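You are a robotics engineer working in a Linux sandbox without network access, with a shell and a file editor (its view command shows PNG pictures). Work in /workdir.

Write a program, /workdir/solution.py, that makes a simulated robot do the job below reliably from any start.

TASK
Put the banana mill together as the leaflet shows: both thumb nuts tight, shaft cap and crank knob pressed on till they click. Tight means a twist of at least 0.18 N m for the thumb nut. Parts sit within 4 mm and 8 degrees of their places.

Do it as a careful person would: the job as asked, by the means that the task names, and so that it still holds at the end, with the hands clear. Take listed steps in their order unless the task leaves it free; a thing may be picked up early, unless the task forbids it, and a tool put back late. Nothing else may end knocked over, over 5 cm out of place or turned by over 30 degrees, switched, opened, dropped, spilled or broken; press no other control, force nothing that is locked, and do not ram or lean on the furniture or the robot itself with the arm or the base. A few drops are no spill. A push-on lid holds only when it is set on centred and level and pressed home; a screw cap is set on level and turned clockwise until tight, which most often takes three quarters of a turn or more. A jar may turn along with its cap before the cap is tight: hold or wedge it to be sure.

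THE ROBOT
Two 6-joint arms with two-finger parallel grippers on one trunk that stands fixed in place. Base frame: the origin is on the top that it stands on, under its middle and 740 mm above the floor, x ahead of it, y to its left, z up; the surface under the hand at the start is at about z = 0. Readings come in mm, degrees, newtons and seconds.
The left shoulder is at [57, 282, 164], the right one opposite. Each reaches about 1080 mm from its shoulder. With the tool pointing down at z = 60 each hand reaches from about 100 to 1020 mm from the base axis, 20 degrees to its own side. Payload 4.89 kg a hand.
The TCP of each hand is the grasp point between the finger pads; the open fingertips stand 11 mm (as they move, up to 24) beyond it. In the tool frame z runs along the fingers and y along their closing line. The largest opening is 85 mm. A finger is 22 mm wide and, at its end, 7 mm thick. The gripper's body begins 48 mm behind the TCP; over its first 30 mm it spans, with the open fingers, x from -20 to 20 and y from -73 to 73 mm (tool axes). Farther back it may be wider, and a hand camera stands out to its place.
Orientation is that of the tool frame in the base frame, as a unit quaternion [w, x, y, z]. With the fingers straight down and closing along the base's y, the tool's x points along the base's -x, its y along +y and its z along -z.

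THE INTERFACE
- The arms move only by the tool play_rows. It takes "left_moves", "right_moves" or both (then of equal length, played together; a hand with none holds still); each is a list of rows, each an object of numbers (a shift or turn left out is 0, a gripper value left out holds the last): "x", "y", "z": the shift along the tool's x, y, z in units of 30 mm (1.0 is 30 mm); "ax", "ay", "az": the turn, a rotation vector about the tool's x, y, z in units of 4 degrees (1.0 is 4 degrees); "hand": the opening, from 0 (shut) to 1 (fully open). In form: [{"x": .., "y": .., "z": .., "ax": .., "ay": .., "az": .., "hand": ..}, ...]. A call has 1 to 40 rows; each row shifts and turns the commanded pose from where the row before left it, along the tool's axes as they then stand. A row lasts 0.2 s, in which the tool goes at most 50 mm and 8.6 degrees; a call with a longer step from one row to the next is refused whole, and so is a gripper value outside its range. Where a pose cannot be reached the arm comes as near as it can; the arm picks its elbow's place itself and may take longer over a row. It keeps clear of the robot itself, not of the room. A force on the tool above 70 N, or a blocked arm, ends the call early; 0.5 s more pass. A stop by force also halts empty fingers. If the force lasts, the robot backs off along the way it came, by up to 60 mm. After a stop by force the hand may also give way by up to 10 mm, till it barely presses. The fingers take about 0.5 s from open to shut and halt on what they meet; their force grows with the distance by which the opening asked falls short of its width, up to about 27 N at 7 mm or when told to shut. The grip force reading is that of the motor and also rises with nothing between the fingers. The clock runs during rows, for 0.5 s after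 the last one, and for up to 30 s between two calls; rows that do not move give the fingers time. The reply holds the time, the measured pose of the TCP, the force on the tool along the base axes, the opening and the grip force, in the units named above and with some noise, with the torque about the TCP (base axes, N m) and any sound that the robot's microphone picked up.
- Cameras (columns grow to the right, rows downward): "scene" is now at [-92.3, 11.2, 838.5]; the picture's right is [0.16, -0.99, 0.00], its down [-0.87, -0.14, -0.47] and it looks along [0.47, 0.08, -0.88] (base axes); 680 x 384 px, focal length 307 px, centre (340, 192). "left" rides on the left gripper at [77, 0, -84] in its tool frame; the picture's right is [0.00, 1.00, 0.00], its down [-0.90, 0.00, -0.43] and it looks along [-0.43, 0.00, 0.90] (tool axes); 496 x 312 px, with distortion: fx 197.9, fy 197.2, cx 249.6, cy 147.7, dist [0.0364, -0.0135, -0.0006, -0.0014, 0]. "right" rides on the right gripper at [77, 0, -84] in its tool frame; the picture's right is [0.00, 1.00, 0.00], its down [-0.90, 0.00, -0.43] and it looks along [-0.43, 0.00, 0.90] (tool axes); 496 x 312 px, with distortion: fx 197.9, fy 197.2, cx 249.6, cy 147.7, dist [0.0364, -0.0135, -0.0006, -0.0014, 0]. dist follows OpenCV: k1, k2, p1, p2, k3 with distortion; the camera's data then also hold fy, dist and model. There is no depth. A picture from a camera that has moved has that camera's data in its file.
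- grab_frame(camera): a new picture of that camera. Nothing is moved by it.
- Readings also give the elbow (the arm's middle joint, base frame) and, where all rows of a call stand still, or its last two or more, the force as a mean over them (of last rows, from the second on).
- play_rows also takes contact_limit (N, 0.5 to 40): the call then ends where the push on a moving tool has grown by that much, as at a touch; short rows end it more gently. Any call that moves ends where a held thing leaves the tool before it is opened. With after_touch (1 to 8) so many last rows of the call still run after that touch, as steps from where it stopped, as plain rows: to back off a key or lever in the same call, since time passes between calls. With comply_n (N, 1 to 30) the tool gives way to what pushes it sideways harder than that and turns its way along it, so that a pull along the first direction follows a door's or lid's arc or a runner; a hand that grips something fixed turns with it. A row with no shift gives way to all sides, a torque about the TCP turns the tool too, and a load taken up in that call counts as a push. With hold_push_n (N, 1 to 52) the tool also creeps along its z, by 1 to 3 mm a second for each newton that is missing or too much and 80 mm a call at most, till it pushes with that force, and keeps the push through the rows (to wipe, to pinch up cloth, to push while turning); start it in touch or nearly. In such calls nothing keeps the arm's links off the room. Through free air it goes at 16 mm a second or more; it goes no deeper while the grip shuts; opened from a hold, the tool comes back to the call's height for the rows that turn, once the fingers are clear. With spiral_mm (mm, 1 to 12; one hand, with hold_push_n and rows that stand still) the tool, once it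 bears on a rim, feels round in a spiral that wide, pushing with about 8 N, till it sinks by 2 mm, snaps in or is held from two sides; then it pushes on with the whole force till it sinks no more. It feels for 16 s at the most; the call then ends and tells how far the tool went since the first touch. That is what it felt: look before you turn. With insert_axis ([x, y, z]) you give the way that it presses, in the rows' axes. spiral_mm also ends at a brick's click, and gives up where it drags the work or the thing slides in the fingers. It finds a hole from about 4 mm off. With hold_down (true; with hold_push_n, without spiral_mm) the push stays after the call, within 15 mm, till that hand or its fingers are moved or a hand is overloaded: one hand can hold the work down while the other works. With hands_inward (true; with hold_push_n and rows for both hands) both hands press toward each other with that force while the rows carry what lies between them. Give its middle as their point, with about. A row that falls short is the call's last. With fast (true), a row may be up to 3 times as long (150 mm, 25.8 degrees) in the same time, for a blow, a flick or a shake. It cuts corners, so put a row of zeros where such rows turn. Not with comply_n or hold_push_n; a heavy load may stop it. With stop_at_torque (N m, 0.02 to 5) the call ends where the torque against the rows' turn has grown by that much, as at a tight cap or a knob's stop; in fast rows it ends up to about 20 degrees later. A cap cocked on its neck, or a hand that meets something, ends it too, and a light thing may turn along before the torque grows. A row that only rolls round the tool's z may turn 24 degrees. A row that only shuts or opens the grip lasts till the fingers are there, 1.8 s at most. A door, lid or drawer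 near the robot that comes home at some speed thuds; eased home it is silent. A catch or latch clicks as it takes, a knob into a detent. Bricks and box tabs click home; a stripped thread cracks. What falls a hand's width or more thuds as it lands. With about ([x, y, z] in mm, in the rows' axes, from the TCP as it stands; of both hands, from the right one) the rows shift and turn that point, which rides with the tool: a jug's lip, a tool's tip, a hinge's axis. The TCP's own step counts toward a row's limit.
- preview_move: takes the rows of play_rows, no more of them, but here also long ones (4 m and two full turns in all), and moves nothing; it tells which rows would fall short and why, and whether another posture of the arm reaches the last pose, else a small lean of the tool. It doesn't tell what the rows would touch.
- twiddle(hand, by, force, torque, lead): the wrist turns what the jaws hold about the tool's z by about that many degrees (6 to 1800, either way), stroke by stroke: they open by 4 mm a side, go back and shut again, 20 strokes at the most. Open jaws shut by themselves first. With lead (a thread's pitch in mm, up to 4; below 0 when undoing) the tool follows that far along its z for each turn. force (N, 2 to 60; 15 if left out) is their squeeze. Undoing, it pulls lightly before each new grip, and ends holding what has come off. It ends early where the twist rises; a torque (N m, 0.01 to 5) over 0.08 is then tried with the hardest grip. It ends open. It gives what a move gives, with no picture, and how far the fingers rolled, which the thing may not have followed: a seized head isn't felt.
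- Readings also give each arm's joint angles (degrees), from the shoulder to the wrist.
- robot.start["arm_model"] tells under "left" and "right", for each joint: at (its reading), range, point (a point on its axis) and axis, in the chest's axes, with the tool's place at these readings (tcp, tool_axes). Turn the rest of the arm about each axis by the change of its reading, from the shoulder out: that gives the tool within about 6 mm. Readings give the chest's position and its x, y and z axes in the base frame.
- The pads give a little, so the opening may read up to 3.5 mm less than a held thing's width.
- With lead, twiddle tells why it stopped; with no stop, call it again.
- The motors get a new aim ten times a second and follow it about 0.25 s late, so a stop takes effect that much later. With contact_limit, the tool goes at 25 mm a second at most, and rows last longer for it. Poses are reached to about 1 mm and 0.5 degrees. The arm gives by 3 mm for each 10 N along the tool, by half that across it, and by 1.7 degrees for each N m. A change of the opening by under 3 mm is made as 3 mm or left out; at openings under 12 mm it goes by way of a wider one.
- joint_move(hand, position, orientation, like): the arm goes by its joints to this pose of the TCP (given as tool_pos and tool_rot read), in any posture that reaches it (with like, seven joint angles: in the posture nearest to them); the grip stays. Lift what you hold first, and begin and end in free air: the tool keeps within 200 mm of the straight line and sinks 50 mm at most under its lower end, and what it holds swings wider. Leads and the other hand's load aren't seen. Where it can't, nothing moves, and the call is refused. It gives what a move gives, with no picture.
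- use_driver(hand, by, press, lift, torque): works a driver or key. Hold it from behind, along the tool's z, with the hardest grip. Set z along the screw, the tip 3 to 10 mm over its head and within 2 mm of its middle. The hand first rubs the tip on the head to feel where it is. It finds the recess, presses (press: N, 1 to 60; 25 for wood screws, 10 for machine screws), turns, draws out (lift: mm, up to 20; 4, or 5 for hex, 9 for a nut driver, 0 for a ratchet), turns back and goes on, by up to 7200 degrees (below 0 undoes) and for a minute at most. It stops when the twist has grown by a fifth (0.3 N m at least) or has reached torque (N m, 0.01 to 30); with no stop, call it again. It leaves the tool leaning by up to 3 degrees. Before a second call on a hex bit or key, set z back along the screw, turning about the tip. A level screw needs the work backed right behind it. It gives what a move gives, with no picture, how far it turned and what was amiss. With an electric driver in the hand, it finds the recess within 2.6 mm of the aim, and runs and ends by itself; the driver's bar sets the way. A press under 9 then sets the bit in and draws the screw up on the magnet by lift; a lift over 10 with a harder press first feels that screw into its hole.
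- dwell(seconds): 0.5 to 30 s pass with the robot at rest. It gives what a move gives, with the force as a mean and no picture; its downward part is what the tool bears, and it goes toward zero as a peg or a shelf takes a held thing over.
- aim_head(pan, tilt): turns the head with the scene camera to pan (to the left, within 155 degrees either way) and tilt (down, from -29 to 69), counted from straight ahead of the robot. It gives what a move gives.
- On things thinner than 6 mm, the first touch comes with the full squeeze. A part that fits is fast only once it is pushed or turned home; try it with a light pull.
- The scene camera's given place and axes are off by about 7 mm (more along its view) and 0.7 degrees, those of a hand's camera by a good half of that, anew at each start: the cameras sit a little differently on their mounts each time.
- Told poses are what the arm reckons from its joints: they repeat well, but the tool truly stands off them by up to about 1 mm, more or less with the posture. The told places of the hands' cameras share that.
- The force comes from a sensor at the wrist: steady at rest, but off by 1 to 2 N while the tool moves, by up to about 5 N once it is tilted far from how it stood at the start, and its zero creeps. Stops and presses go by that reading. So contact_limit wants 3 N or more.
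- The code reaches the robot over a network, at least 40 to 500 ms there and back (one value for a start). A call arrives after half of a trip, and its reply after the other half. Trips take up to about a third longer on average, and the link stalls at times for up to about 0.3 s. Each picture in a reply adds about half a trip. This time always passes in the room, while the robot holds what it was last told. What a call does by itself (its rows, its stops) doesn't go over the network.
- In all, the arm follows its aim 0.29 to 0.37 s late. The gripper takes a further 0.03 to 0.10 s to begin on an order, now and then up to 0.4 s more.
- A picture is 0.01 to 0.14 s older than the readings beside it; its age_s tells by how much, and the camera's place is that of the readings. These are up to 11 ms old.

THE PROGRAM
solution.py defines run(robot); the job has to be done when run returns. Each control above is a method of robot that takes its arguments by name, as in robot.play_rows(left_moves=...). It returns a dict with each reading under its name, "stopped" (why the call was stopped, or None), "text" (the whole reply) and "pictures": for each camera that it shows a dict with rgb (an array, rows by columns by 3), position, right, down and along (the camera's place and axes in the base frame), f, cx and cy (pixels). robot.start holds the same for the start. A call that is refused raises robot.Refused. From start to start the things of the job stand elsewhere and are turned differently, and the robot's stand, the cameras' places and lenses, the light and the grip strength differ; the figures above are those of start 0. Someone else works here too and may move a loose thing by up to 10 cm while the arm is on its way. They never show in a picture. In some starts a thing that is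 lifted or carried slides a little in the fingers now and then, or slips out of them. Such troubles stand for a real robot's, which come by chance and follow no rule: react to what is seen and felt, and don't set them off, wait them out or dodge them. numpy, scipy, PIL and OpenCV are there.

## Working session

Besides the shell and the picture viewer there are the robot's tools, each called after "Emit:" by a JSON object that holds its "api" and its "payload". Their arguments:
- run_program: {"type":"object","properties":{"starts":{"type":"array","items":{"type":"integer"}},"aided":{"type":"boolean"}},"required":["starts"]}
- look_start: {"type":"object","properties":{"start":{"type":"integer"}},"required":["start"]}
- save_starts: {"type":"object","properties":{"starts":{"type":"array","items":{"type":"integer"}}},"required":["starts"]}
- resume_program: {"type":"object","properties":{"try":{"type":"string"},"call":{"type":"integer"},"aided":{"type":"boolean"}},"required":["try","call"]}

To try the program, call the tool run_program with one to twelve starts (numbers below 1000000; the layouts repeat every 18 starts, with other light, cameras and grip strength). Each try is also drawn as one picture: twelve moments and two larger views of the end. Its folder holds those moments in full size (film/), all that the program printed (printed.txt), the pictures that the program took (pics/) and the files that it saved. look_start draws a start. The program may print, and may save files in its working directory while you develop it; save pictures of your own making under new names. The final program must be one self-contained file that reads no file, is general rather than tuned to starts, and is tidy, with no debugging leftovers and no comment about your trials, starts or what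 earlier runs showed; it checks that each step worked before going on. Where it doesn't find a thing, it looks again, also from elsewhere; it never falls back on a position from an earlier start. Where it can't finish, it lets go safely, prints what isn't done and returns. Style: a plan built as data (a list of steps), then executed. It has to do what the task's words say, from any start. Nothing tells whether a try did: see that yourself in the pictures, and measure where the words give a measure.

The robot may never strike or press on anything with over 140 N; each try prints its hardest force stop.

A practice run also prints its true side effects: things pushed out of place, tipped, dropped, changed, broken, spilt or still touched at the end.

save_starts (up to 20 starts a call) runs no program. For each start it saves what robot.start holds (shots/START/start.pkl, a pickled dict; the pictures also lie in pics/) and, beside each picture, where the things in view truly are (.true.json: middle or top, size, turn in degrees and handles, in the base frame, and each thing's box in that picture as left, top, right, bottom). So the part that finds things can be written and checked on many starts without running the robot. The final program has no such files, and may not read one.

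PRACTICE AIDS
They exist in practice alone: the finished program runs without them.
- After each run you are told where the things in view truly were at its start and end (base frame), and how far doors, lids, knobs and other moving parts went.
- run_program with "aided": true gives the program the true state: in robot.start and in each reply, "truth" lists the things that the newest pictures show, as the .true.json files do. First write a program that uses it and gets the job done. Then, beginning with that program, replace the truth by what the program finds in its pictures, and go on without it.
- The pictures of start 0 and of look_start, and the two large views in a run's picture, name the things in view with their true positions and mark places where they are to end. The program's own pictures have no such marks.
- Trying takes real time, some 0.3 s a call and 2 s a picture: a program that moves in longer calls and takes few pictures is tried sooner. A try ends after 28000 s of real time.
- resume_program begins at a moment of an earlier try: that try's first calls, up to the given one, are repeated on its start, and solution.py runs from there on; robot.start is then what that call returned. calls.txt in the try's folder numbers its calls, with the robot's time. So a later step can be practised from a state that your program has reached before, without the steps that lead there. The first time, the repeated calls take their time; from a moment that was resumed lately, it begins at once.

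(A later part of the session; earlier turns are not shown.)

```bash
cd /workdir/dev; cat src/10_geometry* src/20_shape* src/30_models*
```

```text
import copy
import functools
import itertools
from dataclasses import dataclass

import cv2
import numpy as np
from scipy import ndimage
from scipy.spatial import cKDTree
from scipy.spatial.transform import Rotation

# ---------------------------------------------------------------------------
# Geometry. Lengths are in mm, angles in degrees, poses are 4 x 4 matrices.
# ---------------------------------------------------------------------------

X, Y, Z = np.eye(3)


def unit(v):
    v = np.asarray(v, float)
    return v / np.maximum(np.linalg.norm(v, axis=-1, keepdims=True), 1e-12)


def pose(rotation=None, position=(0, 0, 0)):
    T = np.eye(4)
    if rotation is not None:
        T[:3, :3] = rotation
    T[:3, 3] = position
    return T


def shift(x=0.0, y=0.0, z=0.0):
    return pose(None, (x, y, z))


def spin(vector):
    """The pose that turns by a rotation vector."""
    return pose(cv2.Rodrigues(np.radians(np.asarray(vector, float)))[0])


def turn(axis, angle):
    return spin(unit(axis) * angle)


def spin_of(T):
    """The rotation vector of a pose."""
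    return np.degrees(Rotation.from_matrix(T[:3, :3]).as_rotvec())


def inverse(T):
    return pose(T[:3, :3].T, -T[:3, :3].T @ T[:3, 3])


def apply(T, points):
    return np.asarray(points, float) @ T[:3, :3].T + T[:3, 3]


def moved(T, offset):
    """The pose T shifted along the base axes."""
    return shift(*offset) @ T


def turned(T, vector, about):
    """The pose T turned by a rotation vector (base axes) about a point."""
    return shift(*about) @ spin(vector) @ shift(*-np.asarray(about, float)) @ T


def between(A, B, share):
    """The pose that lies this share of the way from A to B."""
    T = A @ spin(spin_of(inverse(A) @ B) * share)
    T[:3, 3] = A[:3, 3] + share * (B[:3, 3] - A[:3, 3])
    return T


def gap(A, B):
    """The distance and the angle between two poses."""
    return np.linalg.norm(A[:3, 3] - B[:3, 3]), np.linalg.norm(spin_of(inverse(A) @ B))


def angle_between(a, b):
    return np.degrees(np.arccos(np.clip(unit(a) @ unit(b), -1, 1)))


def swing(a, b):
    """The shortest rotation vector that takes direction a to direction b."""
    return unit(np.cross(a, b) + 1e-9 * np.cross(a, (0.6, 0.7, 0.4))) * angle_between(a, b)


def heading(v):
    return np.degrees(np.arctan2(v[1], v[0]))


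def wrap(angle, period=360.0):
    return (angle + period / 2) % period - period / 2


def circle(radius, count, phase=0.0):
    a = np.radians(phase) + np.arange(count) * 2 * np.pi / count
    return radius * np.stack([np.cos(a), np.sin(a)], 1)


def cheapest(options, further, bound=np.inf):
    """Of (cost, item) pairs, the one that is cheapest with its further cost; (inf, None) if none beats the bound."""
    best = (np.inf, None)
    for cost, item in sorted(options, key=lambda option: option[0]):
        if cost >= bound:
            break
        cost += further(item)
        if cost < bound:
            bound, best = cost, (cost, item)
    return best


# ---------------------------------------------------------------------------
# Shapes: solids as triangles, with points along their edges and on their faces.
# ---------------------------------------------------------------------------

class Shape:
    """A solid that is put together from turned pieces and prisms."""

    def __init__(self, spacing=1.5):
        self.spacing = spacing
        self.triangles = np.zeros((0, 3, 3))
        self.paints = np.zeros(0, 'U8')
        self.edges = np.zeros((0, 4, 3))    # point, direction and the normals of both faces
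        self.sharp = np.zeros(0, bool)

    def _add_edges(self, rows, sharp, at):
        rows = np.array(rows, float).reshape(-1, 4, 3) @ at[:3, :3].T
        rows[:, 0] += at[:3, 3]
        self.edges = np.concatenate([self.edges, rows])
        self.sharp = np.concatenate([self.sharp, np.full(len(rows), sharp)])

    def _add_faces(self, triangles, paint, at):
        triangles = apply(at, np.array(triangles, float).reshape(-1, 3, 3))
        area = np.linalg.norm(np.cross(triangles[:, 1] - triangles[:, 0], triangles[:, 2] - triangles[:, 0]), axis=1)
        self.triangles = np.concatenate([self.triangles, triangles[area > 1e-6]])
        self.paints = np.concatenate([self.paints, np.full((area > 1e-6).sum(), paint)])

    def _along(self, a, b):
        count = max(1, round(np.linalg.norm(b - a) / self.spacing))
        return [a + (b - a) * (i + 0.5) / count for i in range(count)]

    def _ring(self, r, z, normal_a, normal_b, at):
        rows = [[(r * c, r * s, z), (-s, c, 0)] + [(n[0] * c, n[0] * s, n[1]) for n in (normal_a, normal_b)]
                for c, s in circle(1, max(12, round(2 * np.pi * r / self.spacing)))]
        self._add_edges(rows, True, at)

    def lathe(self, profile, paint, at=np.eye(4)):
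        """Add a turned piece; its closed profile of (radius, height) runs up the outside."""
        profile = np.array(profile, float)
        steps = np.roll(profile, -1, 0) - profile
        normals = unit(steps[:, ::-1] * (1, -1))
        coarse = circle(1, 28 if profile[:, 0].max() > 20 else 16)
        fine, before, after = circle(1, 60), circle(1, 60, -3), circle(1, 60, 3)
        for i, (a, step, n) in enumerate(zip(profile, steps, normals)):
            b = a + step
            if a[0] == 0 and b[0] == 0:
                continue
            low, high = (np.column_stack([r * coarse, np.full(len(coarse), z)]) for r, z in (a, b))
            low2, high2 = np.roll(low, -1, 0), np.roll(high, -1, 0)
            self._add_faces(np.stack([low, low2, high2, low, high2, high], 1), paint, at)
            if a[0] > 0:
                count = len(self.sharp)
                self._ring(a[0], a[1], normals[i - 1], n, at)
                self.sharp[count:] = normals[i - 1] @ n < 0.8
            if n[0] > 0.2:
                rows = [[(*(r * f), z), (*(step[0] * f), step[1]), (*(n[0] * p), n[1]), (*(n[0] * q), n[1])]
                        for r, z in self._along(a, b) for f, p, q in zip(fine, before, after)]
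                self._add_edges(rows, False, at)
        return self

    def prism(self, outline, bottom, top, paint, at=np.eye(4)):
        """Add a prism over a convex, anticlockwise outline."""
        low, high = (np.column_stack([outline, np.full(len(outline), z)]) for z in (bottom, top))
        normals = unit(np.cross(np.roll(low, -1, 0) - low, Z))
        rows, faces = [], []
        for i in range(len(low)):
            j = (i + 1) % len(low)
            rows += [[p, low[j] - low[i], normals[i], -Z] for p in self._along(low[i], low[j])]
            rows += [[p, low[j] - low[i], normals[i], Z] for p in self._along(high[i], high[j])]
            rows += [[p, Z, normals[i], normals[j]] for p in self._along(low[j], high[j])]
            faces += [[low[i], low[j], high[j]], [low[i], high[j], high[i]],
                      [low[0], low[j], low[i]], [high[0], high[i], high[j]]]
        self._add_edges(rows, True, at)
        self._add_faces(faces, paint, at)
        return self

    def box(self, xs, ys, zs, paint, at=np.eye(4)):
        return self.prism([(xs[0], ys[0]), (xs[1], ys[0]), (xs[1], ys[1]), (xs[0], ys[1])], *zs, paint, at)

    def hole(self, radius, bottom, top, at):
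        """Mark both mouths of a hole through a plate."""
        self._ring(radius, top, (0, 1), (0, 1), at)
        self._ring(radius, bottom, (0, -1), (0, -1), at)
        return self

    def finish(self):
        """Scatter points evenly over the faces."""
        a, b, c = self.triangles.transpose(1, 0, 2)
        cross = np.cross(b - a, c - a)
        area = np.linalg.norm(cross, axis=1) / 2
        count = int(np.clip(area.sum() / 5, 500, 1600))
        face = np.searchsorted(np.cumsum(area), (np.arange(count) + 0.5) * area.sum() / count)
        u, v = (np.arange(count)[:, None] * (0.7548777, 0.5698403) % 1).T
        u, v = np.where(u + v > 1, 1 - u, u)[:, None], np.where(u + v > 1, 1 - v, v)[:, None]
        self.skin = a[face] + u * (b - a)[face] + v * (c - a)[face]
        self.skin_normals, self.skin_paints = unit(cross[face]), self.paints[face]
        self.corners = np.unique(self.triangles.reshape(-1, 3).round(2), axis=0)
        self.middle = (self.corners.min(0) + self.corners.max(0)) / 2
        self.radius = np.linalg.norm(self.corners - self.middle, axis=1).max()
        self.cloud = np.concatenate([self.corners[::2], self.skin[::2]])
        return self


def hidden(eye, points, triangles):
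    """Which points lie behind one of the triangles, seen from the eye."""
    a, b, c = (triangles - eye).transpose(1, 0, 2)
    normal = np.cross(b - a, c - a)
    depth = np.einsum('ij,ij->i', normal, a)
    front = depth < 0
    a, b, c, normal, depth = (m[front].astype(np.float32) for m in (a, b, c, normal, depth))
    rays = (points - eye).astype(np.float32)
    hit = rays @ normal.T < depth
    for p, q in ((a, b), (b, c), (c, a)):
        hit &= rays @ np.cross(p, q).T <= 0
    return hit.any(1)


# ---------------------------------------------------------------------------
# The things of the job. A part's origin is under its axis, and its z points up
# as it sits in the mill. The mill's x runs from the left post to the right one.
# ---------------------------------------------------------------------------

BOARD_HALF = np.array([400.0, 165.0])
BOARD_TOP = 16.0
WALL_ASIDE, WALL_BEHIND = 730.0, 368.0    # the free room, from the board's middle
REST_X, REST_Y, REST_HEIGHT = 45.0, -115.0, 10.0
PLATE_HALF = np.array([90.0, 50.0])
PLATE_TOP = 15.0
POST_X = 68.0
CRANK_ARM = 40.0


def base_shape():
    s = Shape(2.5).box(*zip(-PLATE_HALF, PLATE_HALF), (3, PLATE_TOP), 'cream')
    s.lathe([(30, 15), (33, 15), (33, 19), (30, 19)], 'cream')
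    for x in (-POST_X, POST_X):
        s.lathe([(0, 15), (8, 15), (8, 85), (4, 85), (4, 153), (3, 154), (0, 154)], 'steel', shift(x))
    return s.finish()


def board_shape():
    return Shape(4).box(*zip(-BOARD_HALF, BOARD_HALF), (0, BOARD_TOP), 'green').finish()


def board_fittings_shape():
    """The pegs and the two rests that are fixed to the board."""
    s = Shape(8)
    for x, y, radius in ((160, 80, 5), (250, 90, 3.5), (310, 90, 3.5)):
        s.lathe([(0, 0), (radius, 0), (radius, 14), (0, 14)], 'cream', shift(x, y, BOARD_TOP))
    for x in (-REST_X, REST_X):
        s.box((-4, 4), (-20, 20), (0, REST_HEIGHT), 'cream', shift(x, REST_Y, BOARD_TOP))
    return s.finish()


def leaflet_shape():
    """The room of the leaflet, which leans back behind the board's far edge."""
    return Shape(8).box((-215, 215), (0, 335), (-4, 0), 'cream', shift(y=173) @ turn(X, 54)).finish()


def cup_shape():
    return Shape(2).lathe([(0, 0), (28, 0), (28, 40), (26, 40), (26, 2), (0, 2)], 'yellow').finish()


def hopper_shape():
    s = Shape(2).lathe([(18.5, 0), (21, 0), (21, 5), (37, 23), (45.5, 23), (45.5, 64), (42.3, 64), (42.3, 27.5),
                        (36.5, 27.5), (18.5, 5)], 'steel')
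    for side in (0, 180):
        s.box((45, 81), (-12, 12), (25, 29), 'steel', turn(Z, side))
        s.hole(5, 25, 29, turn(Z, side) @ shift(POST_X))
    return s.finish()


def sieve_shape():
    return Shape(2).lathe([(0, 0), (41.3, 0), (41.3, 3), (6, 3), (6, 22.5), (4.5, 24), (0, 24)], 'brass').finish()


def paddle_shape():
    s = Shape().lathe([(6.5, 0), (10.5, 0), (10.5, 29), (0, 29), (0, 22), (6.5, 22)], 'red')
    for side in (0, 120, 240):
        s.box((10, 38.8), (-1.2, 1.2), (-8.8, 8.8), 'red', turn(Z, side) @ shift(z=7.1) @ turn(X, -49))
    s.lathe([(0, 29), (6, 29), (6, 47.3), (0, 47.3)], 'steel')
    s.prism(circle(5.8, 6, 30), 47.3, 64.8, 'steel')
    return s.lathe([(0, 64.8), (4, 64.8), (4, 73), (3, 74), (0, 74)], 'steel').finish()


def sleeve_shape():
    return Shape().lathe([(5, 0), (9, 0), (9, 42.7), (5, 42.7)], 'black').finish()


def bridge_shape():
    s = Shape(2).box((-82, 82), (-13, 13), (0, 8), 'steel')
    return s.hole(6.6, 0, 8, shift()).hole(4.7, 0, 8, shift(POST_X)).hole(4.7, 0, 8, shift(-POST_X)).finish()


def nut_shape():
    return Shape().lathe([(4.2, 0), (9, 0), (9, 4.3), (13.4, 4.3), (13.4, 14.8), (4.2, 14.8)], 'brass').finish()


def crank_shape():
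    s = Shape().lathe([(5.9, 0), (12.2, 0), (12.2, 12.5), (5.9, 12.5)], 'black')
    s.box((10, 46), (-7, 7), (0, 7.5), 'black')
    return s.lathe([(0, 7.5), (4, 7.5), (4, 23), (3, 24), (0, 24)], 'steel', shift(CRANK_ARM)).finish()


def cap_shape():
    return Shape(1).lathe([(4, 0), (9.5, 0), (9.5, 12.8), (6, 16), (0, 16), (0, 9), (4, 9)], 'red').finish()


def knob_shape():
    return Shape(1).lathe([(4, 0), (9.9, 0), (10.1, 15), (11.5, 26.5), (7.6, 32), (0, 32), (0, 15), (4, 15)],
                          'wood').finish()


@dataclass(eq=False)
class Pinch:
    """Where the pads can close on a part: along the y of a frame whose origin lies between them."""
    frame: np.ndarray
    width: float
    bite: float            # how far the fingertips should pass that origin
    fits: bool = True      # good for fitting the part, not only for laying it down elsewhere


@dataclass(eq=False)
class Kind:
    """One kind of thing: its looks, the ways that it can lie and the ways to hold it."""
    name: str
    shape: Shape
    paint: str
    period: float          # it looks the same after this turn about its axis; 0 if it is round
    rests: tuple           # its directions that can point down when it lies loose
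    pinches: tuple = ()
    count: int = 1
    reversible: bool = False
    tipping: float = 0     # let go with this much lean, it still falls upright

    def symmetries(self):
        turns = [turn(Z, angle) for angle in np.arange(0, 360, self.period or 15)]
        over = turned(np.eye(4), X * 180, self.shape.middle)
        return turns + [over @ T for T in turns if self.reversible]


def end_pinch(length, bite):
    """The hold from end to end on a round part that lies on its side."""
    return Pinch(shift(z=length / 2) @ turn(X, 90), length, bite, fits=False)


# In the order in which they are looked for: the plainest first.
KINDS = {kind.name: kind for kind in (
    Kind('base', base_shape(), 'cream', 180, (-Z,)),
    Kind('hopper', hopper_shape(), 'steel', 180,
         (-Z, *((x, 1, z) for x in (0, 0.5, -0.5) for z in (-1.1, 0))),
         tuple(Pinch(turn(Z, angle) @ shift(0, 43.3, 56), 4.6, 14, fits=not angle) for angle in (0, 45, -45, 90))),
    Kind('bridge', bridge_shape(), 'steel', 180, (-Z,),
         (Pinch(shift(z=4), 26, 5),)),
    Kind('cup', cup_shape(), 'yellow', 0, (-Z, X, Z),
         (Pinch(shift(z=30), 56, 12),), tipping=30),
    Kind('sieve', sieve_shape(), 'brass', 0, (-Z,),
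         (Pinch(shift(z=15), 12, 8),)),
    Kind('paddle', paddle_shape(), 'red', 120, (-Z, (0.43, 0.85, 0.31), (0.46, 0.58, -0.67)),
         (Pinch(shift(z=56) @ turn(Z, 30), 10, 7), Pinch(shift(z=42), 12, 7, fits=False))),
    Kind('sleeve', sleeve_shape(), 'black', 0, (-Z, X),
         (Pinch(shift(z=30), 18, 9), end_pinch(42.7, 6)), count=2, reversible=True),
    Kind('crank', crank_shape(), 'black', 360, (-Z, (0.11, 1, 0), (0.11, -1, 0), (-0.22, 0, 1)),
         (Pinch(shift(z=6.5), 24.4, 4.5),
          Pinch(shift(CRANK_ARM, 0, 16), 8, 6, fits=False),
          *(Pinch(shift(CRANK_ARM, 0, z) @ turn(Z, 90), 8, 6, fits=False) for z in (16, 20))), tipping=30),
    Kind('knob', knob_shape(), 'wood', 0, (-Z, (1, 0, -0.06), Z),
         (Pinch(shift(z=24), 23, 8), end_pinch(32, 6))),
    Kind('nut', nut_shape(), 'brass', 0, (-Z, X, Z),
         (Pinch(shift(z=9.5), 26.8, 6), end_pinch(14.8, 7)), count=2, tipping=15),
    Kind('cap', cap_shape(), 'red', 0, (-Z, X, Z),
         (Pinch(shift(z=8), 19, 6), end_pinch(16, 6)), tipping=15),
)}


# ---------------------------------------------------------------------------
# The hand, in the tool frame.
# ---------------------------------------------------------------------------

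FULL_WIDTH = 85.0
DOWN = turn(Y, 180)
PADS = [0, 4]    # among the hand's boxes


def fingertip(width):
    """How far the fingertips stand beyond the TCP at this opening."""
    return np.sqrt(57.5 ** 2 - (width / 2 - 5.7) ** 2) - 33.2


def hand_boxes(width):
    """Boxes (rows of low and high corner) that enclose the fingers, the body and the camera."""
    tip, half = fingertip(width), width / 2
    finger = [((-11, half, tip - 37.5), (11, half + 7, tip)),
              ((-8, half + 6, tip - 42), (8, half + 12.5, tip - 6)),
              ((-15, max(half - 6, min(half, 7)), tip - 62), (15, half + 32, tip - 42)),
              ((-20, max(half * 0.3, 6), -92), (20, 62 + half * 0.27, tip - 58))]
    mirrored = [((lo[0], -hi[1], lo[2]), (hi[0], -lo[1], hi[2])) for lo, hi in finger]
    body = [((-20, -42, -100), (20, 42, -48)), ((-37, -37, -150), (37, 37, -96)),
            ((-56, -16, -122), (-30, 16, -80)), ((60, -15, -118), (100, 15, -78)), ((30, -8, -120), (70, 8, -98))]
    return np.array(finger + mirrored + body, float)


def boxes_shape(boxes, spacing=50):
    s = Shape(spacing)
    for low, high in boxes:
        s.box(*zip(low, high), 'black')
    return s


def strips_shape(width):
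    """The light strips on the sides of the fingers that face the camera."""
    tip, half = fingertip(width), width / 2
    strips = [((10.99, low, tip - 38), (11, low + 5.25, tip - 3.7)) for low in (half + 1.55, -half - 6.8)]
    return boxes_shape(strips, 1.5)
```

```bash
cd /workdir/dev; cat src/40_vision* src/50_world*
```

```text
# ---------------------------------------------------------------------------
# Pictures, and fitting shapes to them.
# ---------------------------------------------------------------------------

class Screen:
    """A solid at its place, which hides what lies behind it."""

    def __init__(self, shape, T):
        self.triangles = apply(T, shape.triangles)
        corners = self.triangles.reshape(-1, 3)
        middle = (corners.min(0) + corners.max(0)) / 2
        self.bead = np.array([(*middle, np.linalg.norm(corners - middle, axis=1).max())])


def behind_beads(eye, points, beads):
    """Which points have one of the spheres in their line of sight."""
    rays, centres = points - eye, beads[:, :3] - eye
    length = np.linalg.norm(rays, axis=1, keepdims=True)
    along = rays @ centres.T / length
    nearest = np.clip(along, 0, length)
    return ((centres ** 2).sum(1) - 2 * nearest * along + nearest ** 2 < beads[:, 3] ** 2).any(1)


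def in_sight(eye, points, screens, beads):
    """Which points have neither a screen nor a sphere before them."""
    clear = ~behind_beads(eye, points, beads)
    for screen in screens:
        near = clear & behind_beads(eye, points, screen.bead)
        if near.any():
            clear[near] = ~hidden(eye, points[near], screen.triangles)
    return clear


def told_pose(picture):
    u, _, vt = np.linalg.svd(np.column_stack([picture['right'], picture['down'], picture['along']]))
    return pose(u @ vt, picture['position'])


def ramp(value, low, high):
    return np.clip((value - low) / (high - low), 0, 1)


def paint_maps(image):
    """For each paint, how well each pixel's colour agrees with it, from 0 to 1."""
    hue, saturation, value = cv2.split(cv2.cvtColor(image / 255, cv2.COLOR_RGB2HSV))
    hue, light = wrap(hue - 120) + 120, value / np.percentile(value, 60)

    def hues(*corners):
        return ramp(hue, *corners[:2]) * ramp(hue, *corners[:1:-1]) * ramp(light, 0.15, 0.3)

    green = hues(70, 88, 145, 160) * ramp(saturation, 0.1, 0.17)
    return {
        'green': green,
        'red': hues(-20, -8, 17, 26) * ramp(saturation, 0.27, 0.45),
        'yellow': hues(24, 30, 54, 64) * ramp(saturation, 0.4, 0.7),
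        'wood': hues(18, 25, 35, 42) * ramp(saturation, 0.25, 0.4) * ramp(saturation, 0.85, 0.65),
        'brass': hues(30, 37, 72, 88) * ramp(saturation, 0.28, 0.42),
        'cream': hues(20, 30, 62, 80) * ramp(saturation, 0.45, 0.33) * ramp(light, 0.8, 1.1),
        'black': ramp(light, 0.68, 0.42) * ramp(saturation, 0.6, 0.4),
        'steel': (1 - green) * ramp(saturation, 0.35, 0.2),
    }


class View:
    """A picture, the pose of its camera and the parts of the robot that stand in its way."""

    def __init__(self, picture, camera, screens, beads):
        self.camera, self.screens, self.beads = camera, screens, beads
        self.focal = np.array([picture['f'], picture.get('fy', picture['f'])])
        self.centre = np.array([picture['cx'], picture['cy']]) - 0.5
        self.distortion = np.array(picture.get('dist', np.zeros(5)), float)
        self.image = cv2.GaussianBlur(picture['rgb'].astype(np.float32), (0, 0), 0.5)
        self.size = np.array(self.image.shape[1::-1])
        gx, gy = (cv2.Sobel(self.image, -1, i, 1 - i) / 8 for i in (1, 0))
        xx, yy, xy = (gx * gx).sum(2), (gy * gy).sum(2), (gx * gy).sum(2)
        grain = 5 + 3 * np.sqrt(np.median(xx + yy))
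        self.contours = np.dstack([xx - yy, 2 * xy]) / (xx + yy + grain ** 2)[..., None]
        self.rough_contours = 1.3 * cv2.GaussianBlur(self.contours, (0, 0), 1.5)
        self.paints = paint_maps(self.image)

    @property
    def eye(self):
        return self.camera[:3, 3]

    def project(self, points):
        q = apply(inverse(self.camera), points)
        depth = np.maximum(q[..., 2], 1)
        x, y = q[..., 0] / depth, q[..., 1] / depth
        r2 = np.minimum(x * x + y * y, 3)
        k1, k2, p1, p2, k3 = self.distortion
        k = 1 + r2 * (k1 + r2 * (k2 + r2 * k3))
        return np.stack([x * k + 2 * p1 * x * y + p2 * (r2 + 2 * x * x),
                         y * k + 2 * p2 * x * y + p1 * (r2 + 2 * y * y)], -1) * self.focal + self.centre

    def shows(self, points, screens=()):
        """Which points are in the picture, with nothing of the robot or of the screens before them."""
        pixels = self.project(points)
        shown = ((pixels > 3) & (pixels < self.size - 4)).all(1)
        shown[shown] = in_sight(self.eye, points[shown], (*self.screens, *screens), self.beads)
        return shown


def lookup(image, pixels):
    columns, rows = (np.clip(np.rint(pixels[..., i]).astype(int), 0, image.shape[1 - i] - 1) for i in (0, 1))
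    return image[rows, columns]


def interpolate(image, pixels):
    pixels = pixels.astype(np.float32)
    return cv2.remap(image, pixels[..., 0], pixels[..., 1], cv2.INTER_CUBIC, borderMode=cv2.BORDER_REPLICATE)


def doubled(normals):
    """Directions at twice their angle, so that opposite ones become equal."""
    return np.column_stack([normals[:, 0] ** 2 - normals[:, 1] ** 2, 2 * normals[:, 0] * normals[:, 1]])


def visible_edges(shape, T, view, screens=(), most=500):
    """The shape's edge points that a view shows.

    With each come its outward normal in the picture, whether it is on the outline and its length in pixels.
    """
    eye = apply(inverse(T), view.eye)
    points, directions, first, second = shape.edges.transpose(1, 0, 2)
    front = [np.einsum('ij,ij->i', eye - points, normals) > 0 for normals in (first, second)]
    index = np.flatnonzero((front[0] != front[1]) | (shape.sharp & front[0] & front[1]))
    stride = 1 + len(index) // most
    index = index[::stride]
    lifted = points[index] + 0.5 * unit(first[index] + second[index]) + 0.5 * unit(eye - points[index])
    shown = view.shows(apply(T, lifted), screens)
    shown[shown] = ~hidden(eye, lifted[shown], shape.triangles)
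    index = index[shown]
    points, directions, outline = points[index], unit(directions[index]), (front[0] != front[1])[index]
    outward = unit(np.cross(directions, points - eye))
    outward *= np.where(np.einsum('ij,ij->i', outward, first[index] + second[index]) < 0, -1, 1)[:, None]
    outline[outline] = ~hidden(eye, eye + 3 * (points + outward - eye)[outline], shape.triangles)
    pixels, ahead, beside = (view.project(apply(T, points + step)) for step in (0, directions, outward))
    normals = unit((ahead - pixels)[:, ::-1] * (1, -1))
    normals *= np.where(np.einsum('ij,ij->i', normals, beside - pixels) < 0, -1, 1)[:, None]
    return points, normals, outline, np.linalg.norm(ahead - pixels, axis=1) * shape.spacing * stride


def edge_candidates(view, pixels, normals, reach):
    """Where along each normal the colour changes fastest, and how clearly."""
    steps = np.arange(-reach - 1, reach + 1.1, 0.5)
    line = pixels[:, None] + steps[:, None] * normals[:, None]
    profile = interpolate(view.image, line)
    change = np.linalg.norm(profile[:, 2:] - profile[:, :-2], axis=2)
    before, here, after = change[:, :-2], change[:, 1:-1], change[:, 2:]
    offsets = steps[2:-2] + 0.25 * np.clip((before - after) / np.minimum(before - 2 * here + after, -1e-6), -1, 1)
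    facing = np.einsum('ijk,ik->ij', interpolate(view.contours, line[:, 2:-2]), doubled(normals))
    return offsets, ((here >= before) & (here > after)) * ramp(facing, 0.1, 0.9) * np.sqrt(here / 50)


def align(sightings, spreads, reaches, start=0.0):
    """Adjust numbers, each 0 give or take its spread, till the shapes' edges lie on those of the pictures.

    sightings(numbers) lists (view, shape, pose, screens). Outlines may all look a little too wide or too narrow.
    """
    spreads = np.append(spreads, 0.3)
    x = np.append(np.zeros(len(spreads) - 1) + start, 0)
    for reach in reaches:
        varied = [sightings(x[:-1] + 0.01 * change) for change in np.eye(len(x) - 1)]
        found = []
        for i, (view, shape, T, screens) in enumerate(sightings(x[:-1])):
            points, normals, outline, lengths = visible_edges(shape, T, view, screens)
            if len(points):
                pixels = view.project(apply(T, points))
                slopes = [np.einsum('ij,ij->i', view.project(apply(other[i][2], points)) - pixels, normals) / 0.01
                          for other in varied]
                weights = np.minimum(lengths, 4) / 10 * np.where(outline, 1, 0.5)
                candidates = edge_candidates(view, pixels + x[-1] * normals * outline[:, None], normals, reach)
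                found.append((np.column_stack(slopes + [outline]), weights, *candidates))
        if not found:
            break
        slopes, weights, offsets, strengths = map(np.concatenate, zip(*found))
        step = np.zeros(len(x))
        for blur in np.geomspace(reach * 0.6, max(0.6, reach * 0.2), 8):
            belief = strengths * np.exp(-0.5 * ((offsets - (slopes @ step)[:, None]) / blur) ** 2)
            total = belief.sum(1) + 1e-9
            weighted = slopes.T * weights * total / (total + 0.15) / max(0.5, blur * 0.6) ** 2
            step = np.linalg.solve(weighted @ slopes + np.diag(spreads ** -2),
                                   weighted @ ((belief * offsets).sum(1) / total) - x / spreads ** 2)
        x = x + step
    return x[:-1]


def nudge(numbers, frame):
    """The motion that shifts along and turns round a frame's axes by six numbers."""
    return frame @ shift(*numbers[:3]) @ spin(numbers[3:6]) @ inverse(frame)


def fit(shape, T, views, spreads, screens=(), frame=None, reaches=(5, 3, 2)):
    """The pose near T that suits the views best; the spreads are along and round the frame's or the base axes."""
    frame = shift(*apply(T, shape.middle)) if frame is None else frame
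    x = align(lambda x: [(view, shape, nudge(x, frame) @ T, screens) for view in views], spreads, reaches)
    return nudge(x, frame) @ T


def likeness(kind, T, views, screens=(), offsets=np.zeros((1, 3)), rough=False):
    """How well the views bear out a thing at the pose T plus each offset, from about 0 to 1."""
    shape, total, weight = kind.shape, np.zeros(len(offsets)), 0.1
    for view in views:
        points, normals, outline, lengths = visible_edges(shape, T, view, screens, 120 if rough else 400)
        if len(points) < 8:
            continue
        middle = apply(T, shape.middle)
        slide = (view.project(middle + offsets) - view.project(middle))[:, None]
        pixels = view.project(apply(T, points)) + slide
        weights = lengths * np.where(outline, 1, 0.5)
        contours = lookup(view.rough_contours if rough else view.contours, pixels)
        support = np.einsum('ijk,jk->ij', contours, doubled(normals)) - np.where(outline, 0, 0.2)
        score = support @ weights / max(lengths[outline].sum() + 5, weights.sum() / 2)
        if kind.paint != 'steel':
            facing = np.einsum('ij,ij->i', unit(apply(inverse(T), view.eye) - shape.skin), shape.skin_normals)
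            index = np.flatnonzero((facing > 0.3) & (shape.skin_paints == kind.paint))
            skin = apply(T, shape.skin[index[::1 + len(index) // 80]])
            skin = skin[view.shows(skin, screens)]
            paint = view.paints[kind.paint]
            inside = lookup(paint, view.project(skin) + slide).sum(1) / (len(skin) + 1)
            outside = lookup(paint, (pixels + 2.5 * normals)[:, outline]).sum(1) / (outline.sum() + 1)
            score = (score + inside - 0.7 * outside) / 2
        share = weights.sum() / (shape.radius * 4)
        total, weight = total + share * score, weight + share
    return total / weight


def edge_support(sightings):
    """How well the pictures bear out the edges of the listed (view, shape, pose, screens), from about 0 to 1."""
    support, length = 0, 50
    for view, shape, T, screens in sightings:
        points, normals, outline, lengths = visible_edges(shape, T, view, screens)
        weights = lengths * np.where(outline, 1, 0.5)
        support += (lookup(view.contours, view.project(apply(T, points))) * doubled(normals)).sum(1) @ weights
        length += weights.sum()
    return support / length


def best_views(views, spot, radius, screens, count=5):
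    """The views that show most of the room round a spot."""
    points = spot + np.column_stack([circle(radius * 0.7, 12), np.full(12, 5)])
    worth = np.array([view.shows(points, screens).mean() ** 2 * view.focal[0] / np.linalg.norm(view.eye - spot)
                      for view in views])
    return [views[i] for i in np.argsort(-worth)[:count] if worth[i] > 0.02]


# ---------------------------------------------------------------------------
# What is known of the table, and how things are found on it.
# ---------------------------------------------------------------------------

CELL = 2.5
GROUND = np.stack(np.meshgrid(np.arange(40, 700, CELL), np.arange(-640, 760, CELL), 0, indexing='ij'), -1)[:, :, 0]
BOARD, FITTINGS, LEAFLET = board_shape(), board_fittings_shape(), leaflet_shape()
SURE, LIKELY, UNLIKE = 0.6, 0.4, 0.25    # likenesses
MILL_SEEN, PART_SEEN = 0.27, 0.17        # edge supports


@dataclass(eq=False)
class Thing:
    kind: Kind
    pose: np.ndarray = None    # None while it is not known where the thing is
    seat: np.ndarray = None    # its proper pose in the mill's frame, once it has been put there
    lost: bool = False         # it has left its last known pose

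    @property
    def shape(self):
        return self.kind.shape

    @property
    def middle(self):
        return apply(self.pose, self.shape.middle)

    def nearest(self, T, other):
        """Of the poses that look the same as T, the one that is turned most like the other."""
        return min((T @ S for S in self.kind.symmetries()), key=lambda U: gap(U, other)[1])


class Room:
    """The obstacles, as points, with the height of the floor and the distance to the walls at any place."""

    def __init__(self, points, floor, walls):
        self.points, self.floor, self.walls = points, floor, walls
        self.tree = cKDTree(points)

    def box_gap(self, T, boxes):
        """How clear boxes in the frame T stay of everything, up to 25 mm."""
        corners = apply(T, box_corners(boxes))
        space = np.minimum(corners[:, 2] - self.floor(corners), self.walls(corners)).min()
        if space < 0:
            return space
        near = ((self.points > corners.min(0) - 25) & (self.points < corners.max(0) + 25)).all(1)
        return min(25, space, box_gap(apply(inverse(T), self.points[near]), boxes))

    def bead_gap(self, beads):
        distance = np.minimum(self.tree.query(beads[:, :3], distance_upper_bound=100)[0], self.walls(beads[:, :3]))
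        return (np.minimum(distance, beads[:, 2] - BOARD_TOP) - beads[:, 3]).min()


def levelled(T, height=BOARD_TOP):
    """The pose that stands upright at this height, at the place and with the heading of T."""
    return shift(T[0, 3], T[1, 3], height) @ turn(Z, heading(T[:3, 0]))


def find_board(view):
    """The pose of the green board in a view of the whole table, or None."""
    green = lookup(view.paints['green'], view.project(GROUND + BOARD_TOP * Z))
    labels, count = ndimage.label(cv2.GaussianBlur(green, (0, 0), 2) > 0.5)
    areas = np.bincount(labels.ravel())
    patch = GROUND[(labels > 0) & (areas[labels] > 1500), :2].astype(np.float32)
    if not len(patch):
        return None
    middle, sides, angle = cv2.minAreaRect(patch)
    if abs(np.sort(sides)[::-1] - 2 * BOARD_HALF).max() > 45:
        return None
    board = shift(*middle) @ turn(Z, wrap(angle + 90 * (sides[0] < sides[1]) + 90, 180) - 90)
    return fit(BOARD, board, [view], (15, 15, 5, 0.1, 0.1, 2))


class World:
    """The board and the things. The board's y points away from the robot."""

    def __init__(self, board, feet):
        self.board = board
        self.open_ground = np.linalg.norm(GROUND[:, :, None, :2] - feet, axis=3).min(2) > 115
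        self.things = [Thing(kind) for kind in KINDS.values() for _ in range(kind.count)]
        self.base = self.things[0]

    def known(self, without=()):
        return [thing for thing in self.things if thing.pose is not None and not thing.lost and thing not in without]

    def mill(self):
        return [thing for thing in self.known() if thing is self.base or thing.seat is not None]

    def move_mill(self, T):
        motion = T @ inverse(self.base.pose)
        for thing in self.mill():
            thing.pose = motion @ thing.pose

    def past_edge(self, points):
        """How far the points lie outside the board's edges, along its x and y."""
        return abs(apply(inverse(self.board), points)[..., :2]) - BOARD_HALF

    def floor(self, points, margin=0.0):
        return BOARD_TOP * (self.past_edge(points).max(-1) < margin)

    def walls(self, points):
        x, y, _ = apply(inverse(self.board), points).T
        return np.minimum(WALL_ASIDE - abs(x), WALL_BEHIND - y)

    def plate(self, shape, points):
        """How much higher than on the board a loose shape lies at these points because of the mill's plate."""
        if shape is self.base.shape:
            return 0
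        return PLATE_TOP * (abs(apply(inverse(self.base.pose), points)[..., :2]) < PLATE_HALF - 2).all(-1)

    def room(self, *without):
        rim = BOARD.edges[:, 0]
        points = [apply(self.board, np.concatenate([FITTINGS.cloud, LEAFLET.skin, LEAFLET.edges[:, 0], rim]))]
        points += [apply(thing.pose, thing.shape.cloud) for thing in self.known(without)]
        return Room(np.concatenate(points), self.floor, self.walls)

    def screens(self, *without):
        return ([Screen(BOARD, moved(self.board, -2 * Z)), Screen(LEAFLET, self.board)]
                + [Screen(thing.shape, thing.pose) for thing in self.known(without)])

    def attitudes(self, kind, spot):
        """The ways in which a thing can lie with its middle over a spot, and whether it then leans on the board."""
        radius, leans = kind.shape.radius, [0]
        past = self.past_edge(spot)
        outward = self.board[:3, past.argmax()]
        outward = outward * np.sign(outward @ (spot - self.board[:3, 3]))
        if -18 < past.max() < radius + 5:
            leans += [11, 20, 30, 42]
        for down in kind.rests:
            period = kind.period if abs(unit(down)[2]) > 0.999 else 360
            for yaw, lean in itertools.product(np.arange(0, period or 1, min(20, 300 / radius)), leans):
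                attitude = turn(np.cross(Z, outward), lean) @ turn(Z, yaw) @ spin(swing(down, -Z))
                yield shift(*spot) @ attitude @ shift(*-kind.shape.middle), lean > 0

    def rest(self, shape, T, offsets, leaning):
        """The offsets, with the heights at which the shape then rests; if it leans, those that it can lean at."""
        points = apply(T, shape.cloud[::1 + len(shape.cloud) // 250]) + offsets[:, None]
        on_board = apply(inverse(self.board), points)
        on_rests = (abs(abs(on_board[..., 0]) - REST_X) < 4) & (abs(on_board[..., 1] - REST_Y) < 20)
        rises = (self.floor(points, -1) + REST_HEIGHT * on_rests + self.plate(shape, points) - points[..., 2]).max(1)
        offsets = offsets + np.outer(rises, Z)
        if leaning:
            lowest = points[0, :, 2].min() + rises
            return offsets[(lowest < 5) & (self.past_edge(points).max(2).min(1) < 1)]
        return offsets

    def spots(self, kind, views):
        """The places where the views show the kind's paint best, apart from known things."""
        ground = GROUND + (self.floor(GROUND) + 8)[..., None] * Z
        coarse, size = ground[2::5, 2::5], ground.shape[1::-1]
        total, weight = 0, 0
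        for view in views:
            free = np.ones(view.image.shape[:2], np.float32)
            for thing in self.known():
                hull = cv2.convexHull(view.project(apply(thing.pose, thing.shape.corners)).astype(np.int32))
                cv2.fillConvexPoly(free, hull, 0)
            shown = view.shows(coarse.reshape(-1, 3), [Screen(LEAFLET, self.board)]).reshape(coarse.shape[:2])
            pixels = view.project(ground)
            share = cv2.resize(shown.astype(np.float32), size) ** 3 * lookup(cv2.erode(free, np.ones((7, 7))), pixels)
            share *= (300 / np.linalg.norm(ground - view.eye, axis=2)) ** 2
            total, weight = total + share * lookup(view.paints[kind.paint], pixels), weight + share
        if kind.paint in ('steel', 'cream'):
            total = total * (self.floor(ground, -6) > 0)
        blur = kind.shape.radius * 0.3 / CELL
        paint = self.open_ground * total / (weight + 0.15)
        heat = cv2.GaussianBlur(paint, (0, 0), blur) - cv2.GaussianBlur(paint, (0, 0), 3 * blur)
        peaks = np.argwhere((heat == ndimage.maximum_filter(heat, 2 * int(2 * blur) + 3)) & (heat > 0.05))
        return [ground[i, j] for i, j in peaks[np.argsort(-heat[tuple(peaks.T)])]]

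    def search(self, thing, spot, reach, views):
        """The likeness and the pose of a loose thing's best fit within reach of a spot."""
        kind, shape = thing.kind, thing.shape
        screens = self.screens(*(self.mill() if thing is self.base else [thing]))
        views = best_views(views, spot, shape.radius, screens)
        steps = np.arange(-12, 13) * max(2.5, reach / 12)
        grid = np.array([(x, y, 0) for x in steps for y in steps if np.hypot(x, y) <= reach])
        guesses = []
        for T, leaning in self.attitudes(kind, spot):
            offsets = self.rest(shape, T, grid, leaning)
            if len(offsets):
                level = np.median(offsets[:, 2]) * Z
                scores = likeness(kind, moved(T, level), views[:3], screens, offsets - level, rough=True)
                guesses.append((scores.max(), leaning, moved(T, offsets[scores.argmax()])))
        guesses.sort(key=lambda guess: -guess[0])
        best = (0.0, None)
        for _, leaning, T in guesses[:6] + [guess for guess in guesses[6:] if not guess[1]][:2]:
            T = fit(shape, T, views, (6, 6, 4, 8, 8, 15) if leaning else (6, 6, 0.5, 0.5, 0.5, 15), screens)
            score = likeness(kind, T, views, screens)[0] - 0.03 * leaning
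            best = max(best, (score, T), key=lambda found: found[0])
        return best

    def find(self, thing, views, least=LIKELY):
        """Look for a loose thing all over the views. Returns its pose, or None."""
        best = (least, None)
        for spot in self.spots(thing.kind, views)[:8]:
            best = max(best, self.search(thing, spot, 8 + 0.45 * thing.shape.radius, views), key=lambda found: found[0])
            if best[0] > SURE:
                break
        return best[1]

    def find_parts(self, views):
        """Look for all parts; the sure matches come first, so that no doubtful one takes their place."""
        for least, things in ((SURE, self.things), (LIKELY, self.things[::-1])):
            for thing in things:
                if thing.pose is None:
                    thing.pose = self.find(thing, views, least)

    def search_over_seat(self, thing, highest, views):
        """The edge support and the pose of the best fit of a thing on its seat or caught somewhere over it."""
        shape, screens = thing.shape, self.screens(thing)

        def support(T):
            return edge_support((view, shape, T, screens) for view in views)

        guesses = [moved(self.base.pose @ thing.seat, rise * Z) for rise in np.arange(0, highest + 1, 3)]
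        T = max((fit(shape, T, views, (0.6, 0.6, 0.15, 0.2, 0.2, 2), screens, reaches=(3, 2)) for T in guesses),
                key=support)
        T = fit(shape, T, views, (0.7, 0.7, 2, 0.4, 0.4, 3), screens, reaches=(3, 2))
        return support(T), T

    def search_in_fingers(self, thing, frame, view):
        """The best fit of a held thing that may have slid along the frame's z and swung round its y."""
        screens = self.screens(thing)
        guesses = [nudge((0, 0, slide, 0, tilt, 0), frame) @ thing.pose
                   for slide, tilt in itertools.product((0, 3, 6, 9), (-8, 0, 8))]
        guesses.sort(key=lambda T: -likeness(thing.kind, T, [view], screens, rough=True)[0])
        return max((fit(thing.shape, T, [view], (0.3, 0.4, 2, 0.4, 2.5, 1), screens, frame) for T in guesses[:3]),
                   key=lambda T: likeness(thing.kind, T, [view], screens)[0])

    def sight_mill(self, views):
        """Fit the mill as a whole to the views. Returns the edge support and the small motion that it takes."""
        parts = [(thing, self.screens(thing)) for thing in self.mill()]
        frame = moved(self.base.pose, 60 * Z)

        def sightings(x):
            return [(view, thing.shape, nudge(x, frame) @ thing.pose, screens)
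                    for view in views for thing, screens in parts]

        x = align(sightings, (4, 4, 0.7, 0.25, 0.25, 2), (7, 4, 2))
        return edge_support(sightings(x)), nudge(x, frame)

    def sight_play(self, thing, views, turns=(0,), spread=1):
        """Renew the pose of a seated thing that has a little play, and may have turned by one of these angles."""
        proper, screens = self.base.pose @ thing.seat, self.screens(thing)
        origin, angle = proper[:3, 3], heading(thing.pose[:3, 0]) - heading(proper[:3, 0])

        def attempt(more):
            T = fit(thing.shape, turned(proper, (angle + more) * Z, origin), views,
                    (0.5, 0.5, 0.01, 0.01, 0.01, spread), screens, shift(*origin), (4, 2))
            return edge_support((view, thing.shape, T, screens) for view in views) - 0.02 * bool(more), T

        thing.pose = max(map(attempt, turns), key=lambda found: found[0])[1]

    def free_spots(self, near):
        """Places on the board with room all round them, the nearest first."""
        spots = GROUND[::8, ::8].reshape(-1, 3) + BOARD_TOP * Z
        spots = spots[(self.past_edge(spots).max(1) < -45) & (apply(inverse(self.board), spots)[:, 1] < 60)]
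        points = np.concatenate([apply(self.board, FITTINGS.cloud)]
                                + [apply(thing.pose, thing.shape.cloud) for thing in self.known()])
        space = cKDTree(points[:, :2]).query(spots[:, :2])[0]
        from_mill = np.linalg.norm((spots - self.base.pose[:3, 3])[:, :2], axis=1)
        cost = np.linalg.norm(spots - near, axis=1) - 8 * np.minimum(space, 90) - 4 * np.minimum(from_mill, 220)
        return spots[np.argsort(cost)]
```

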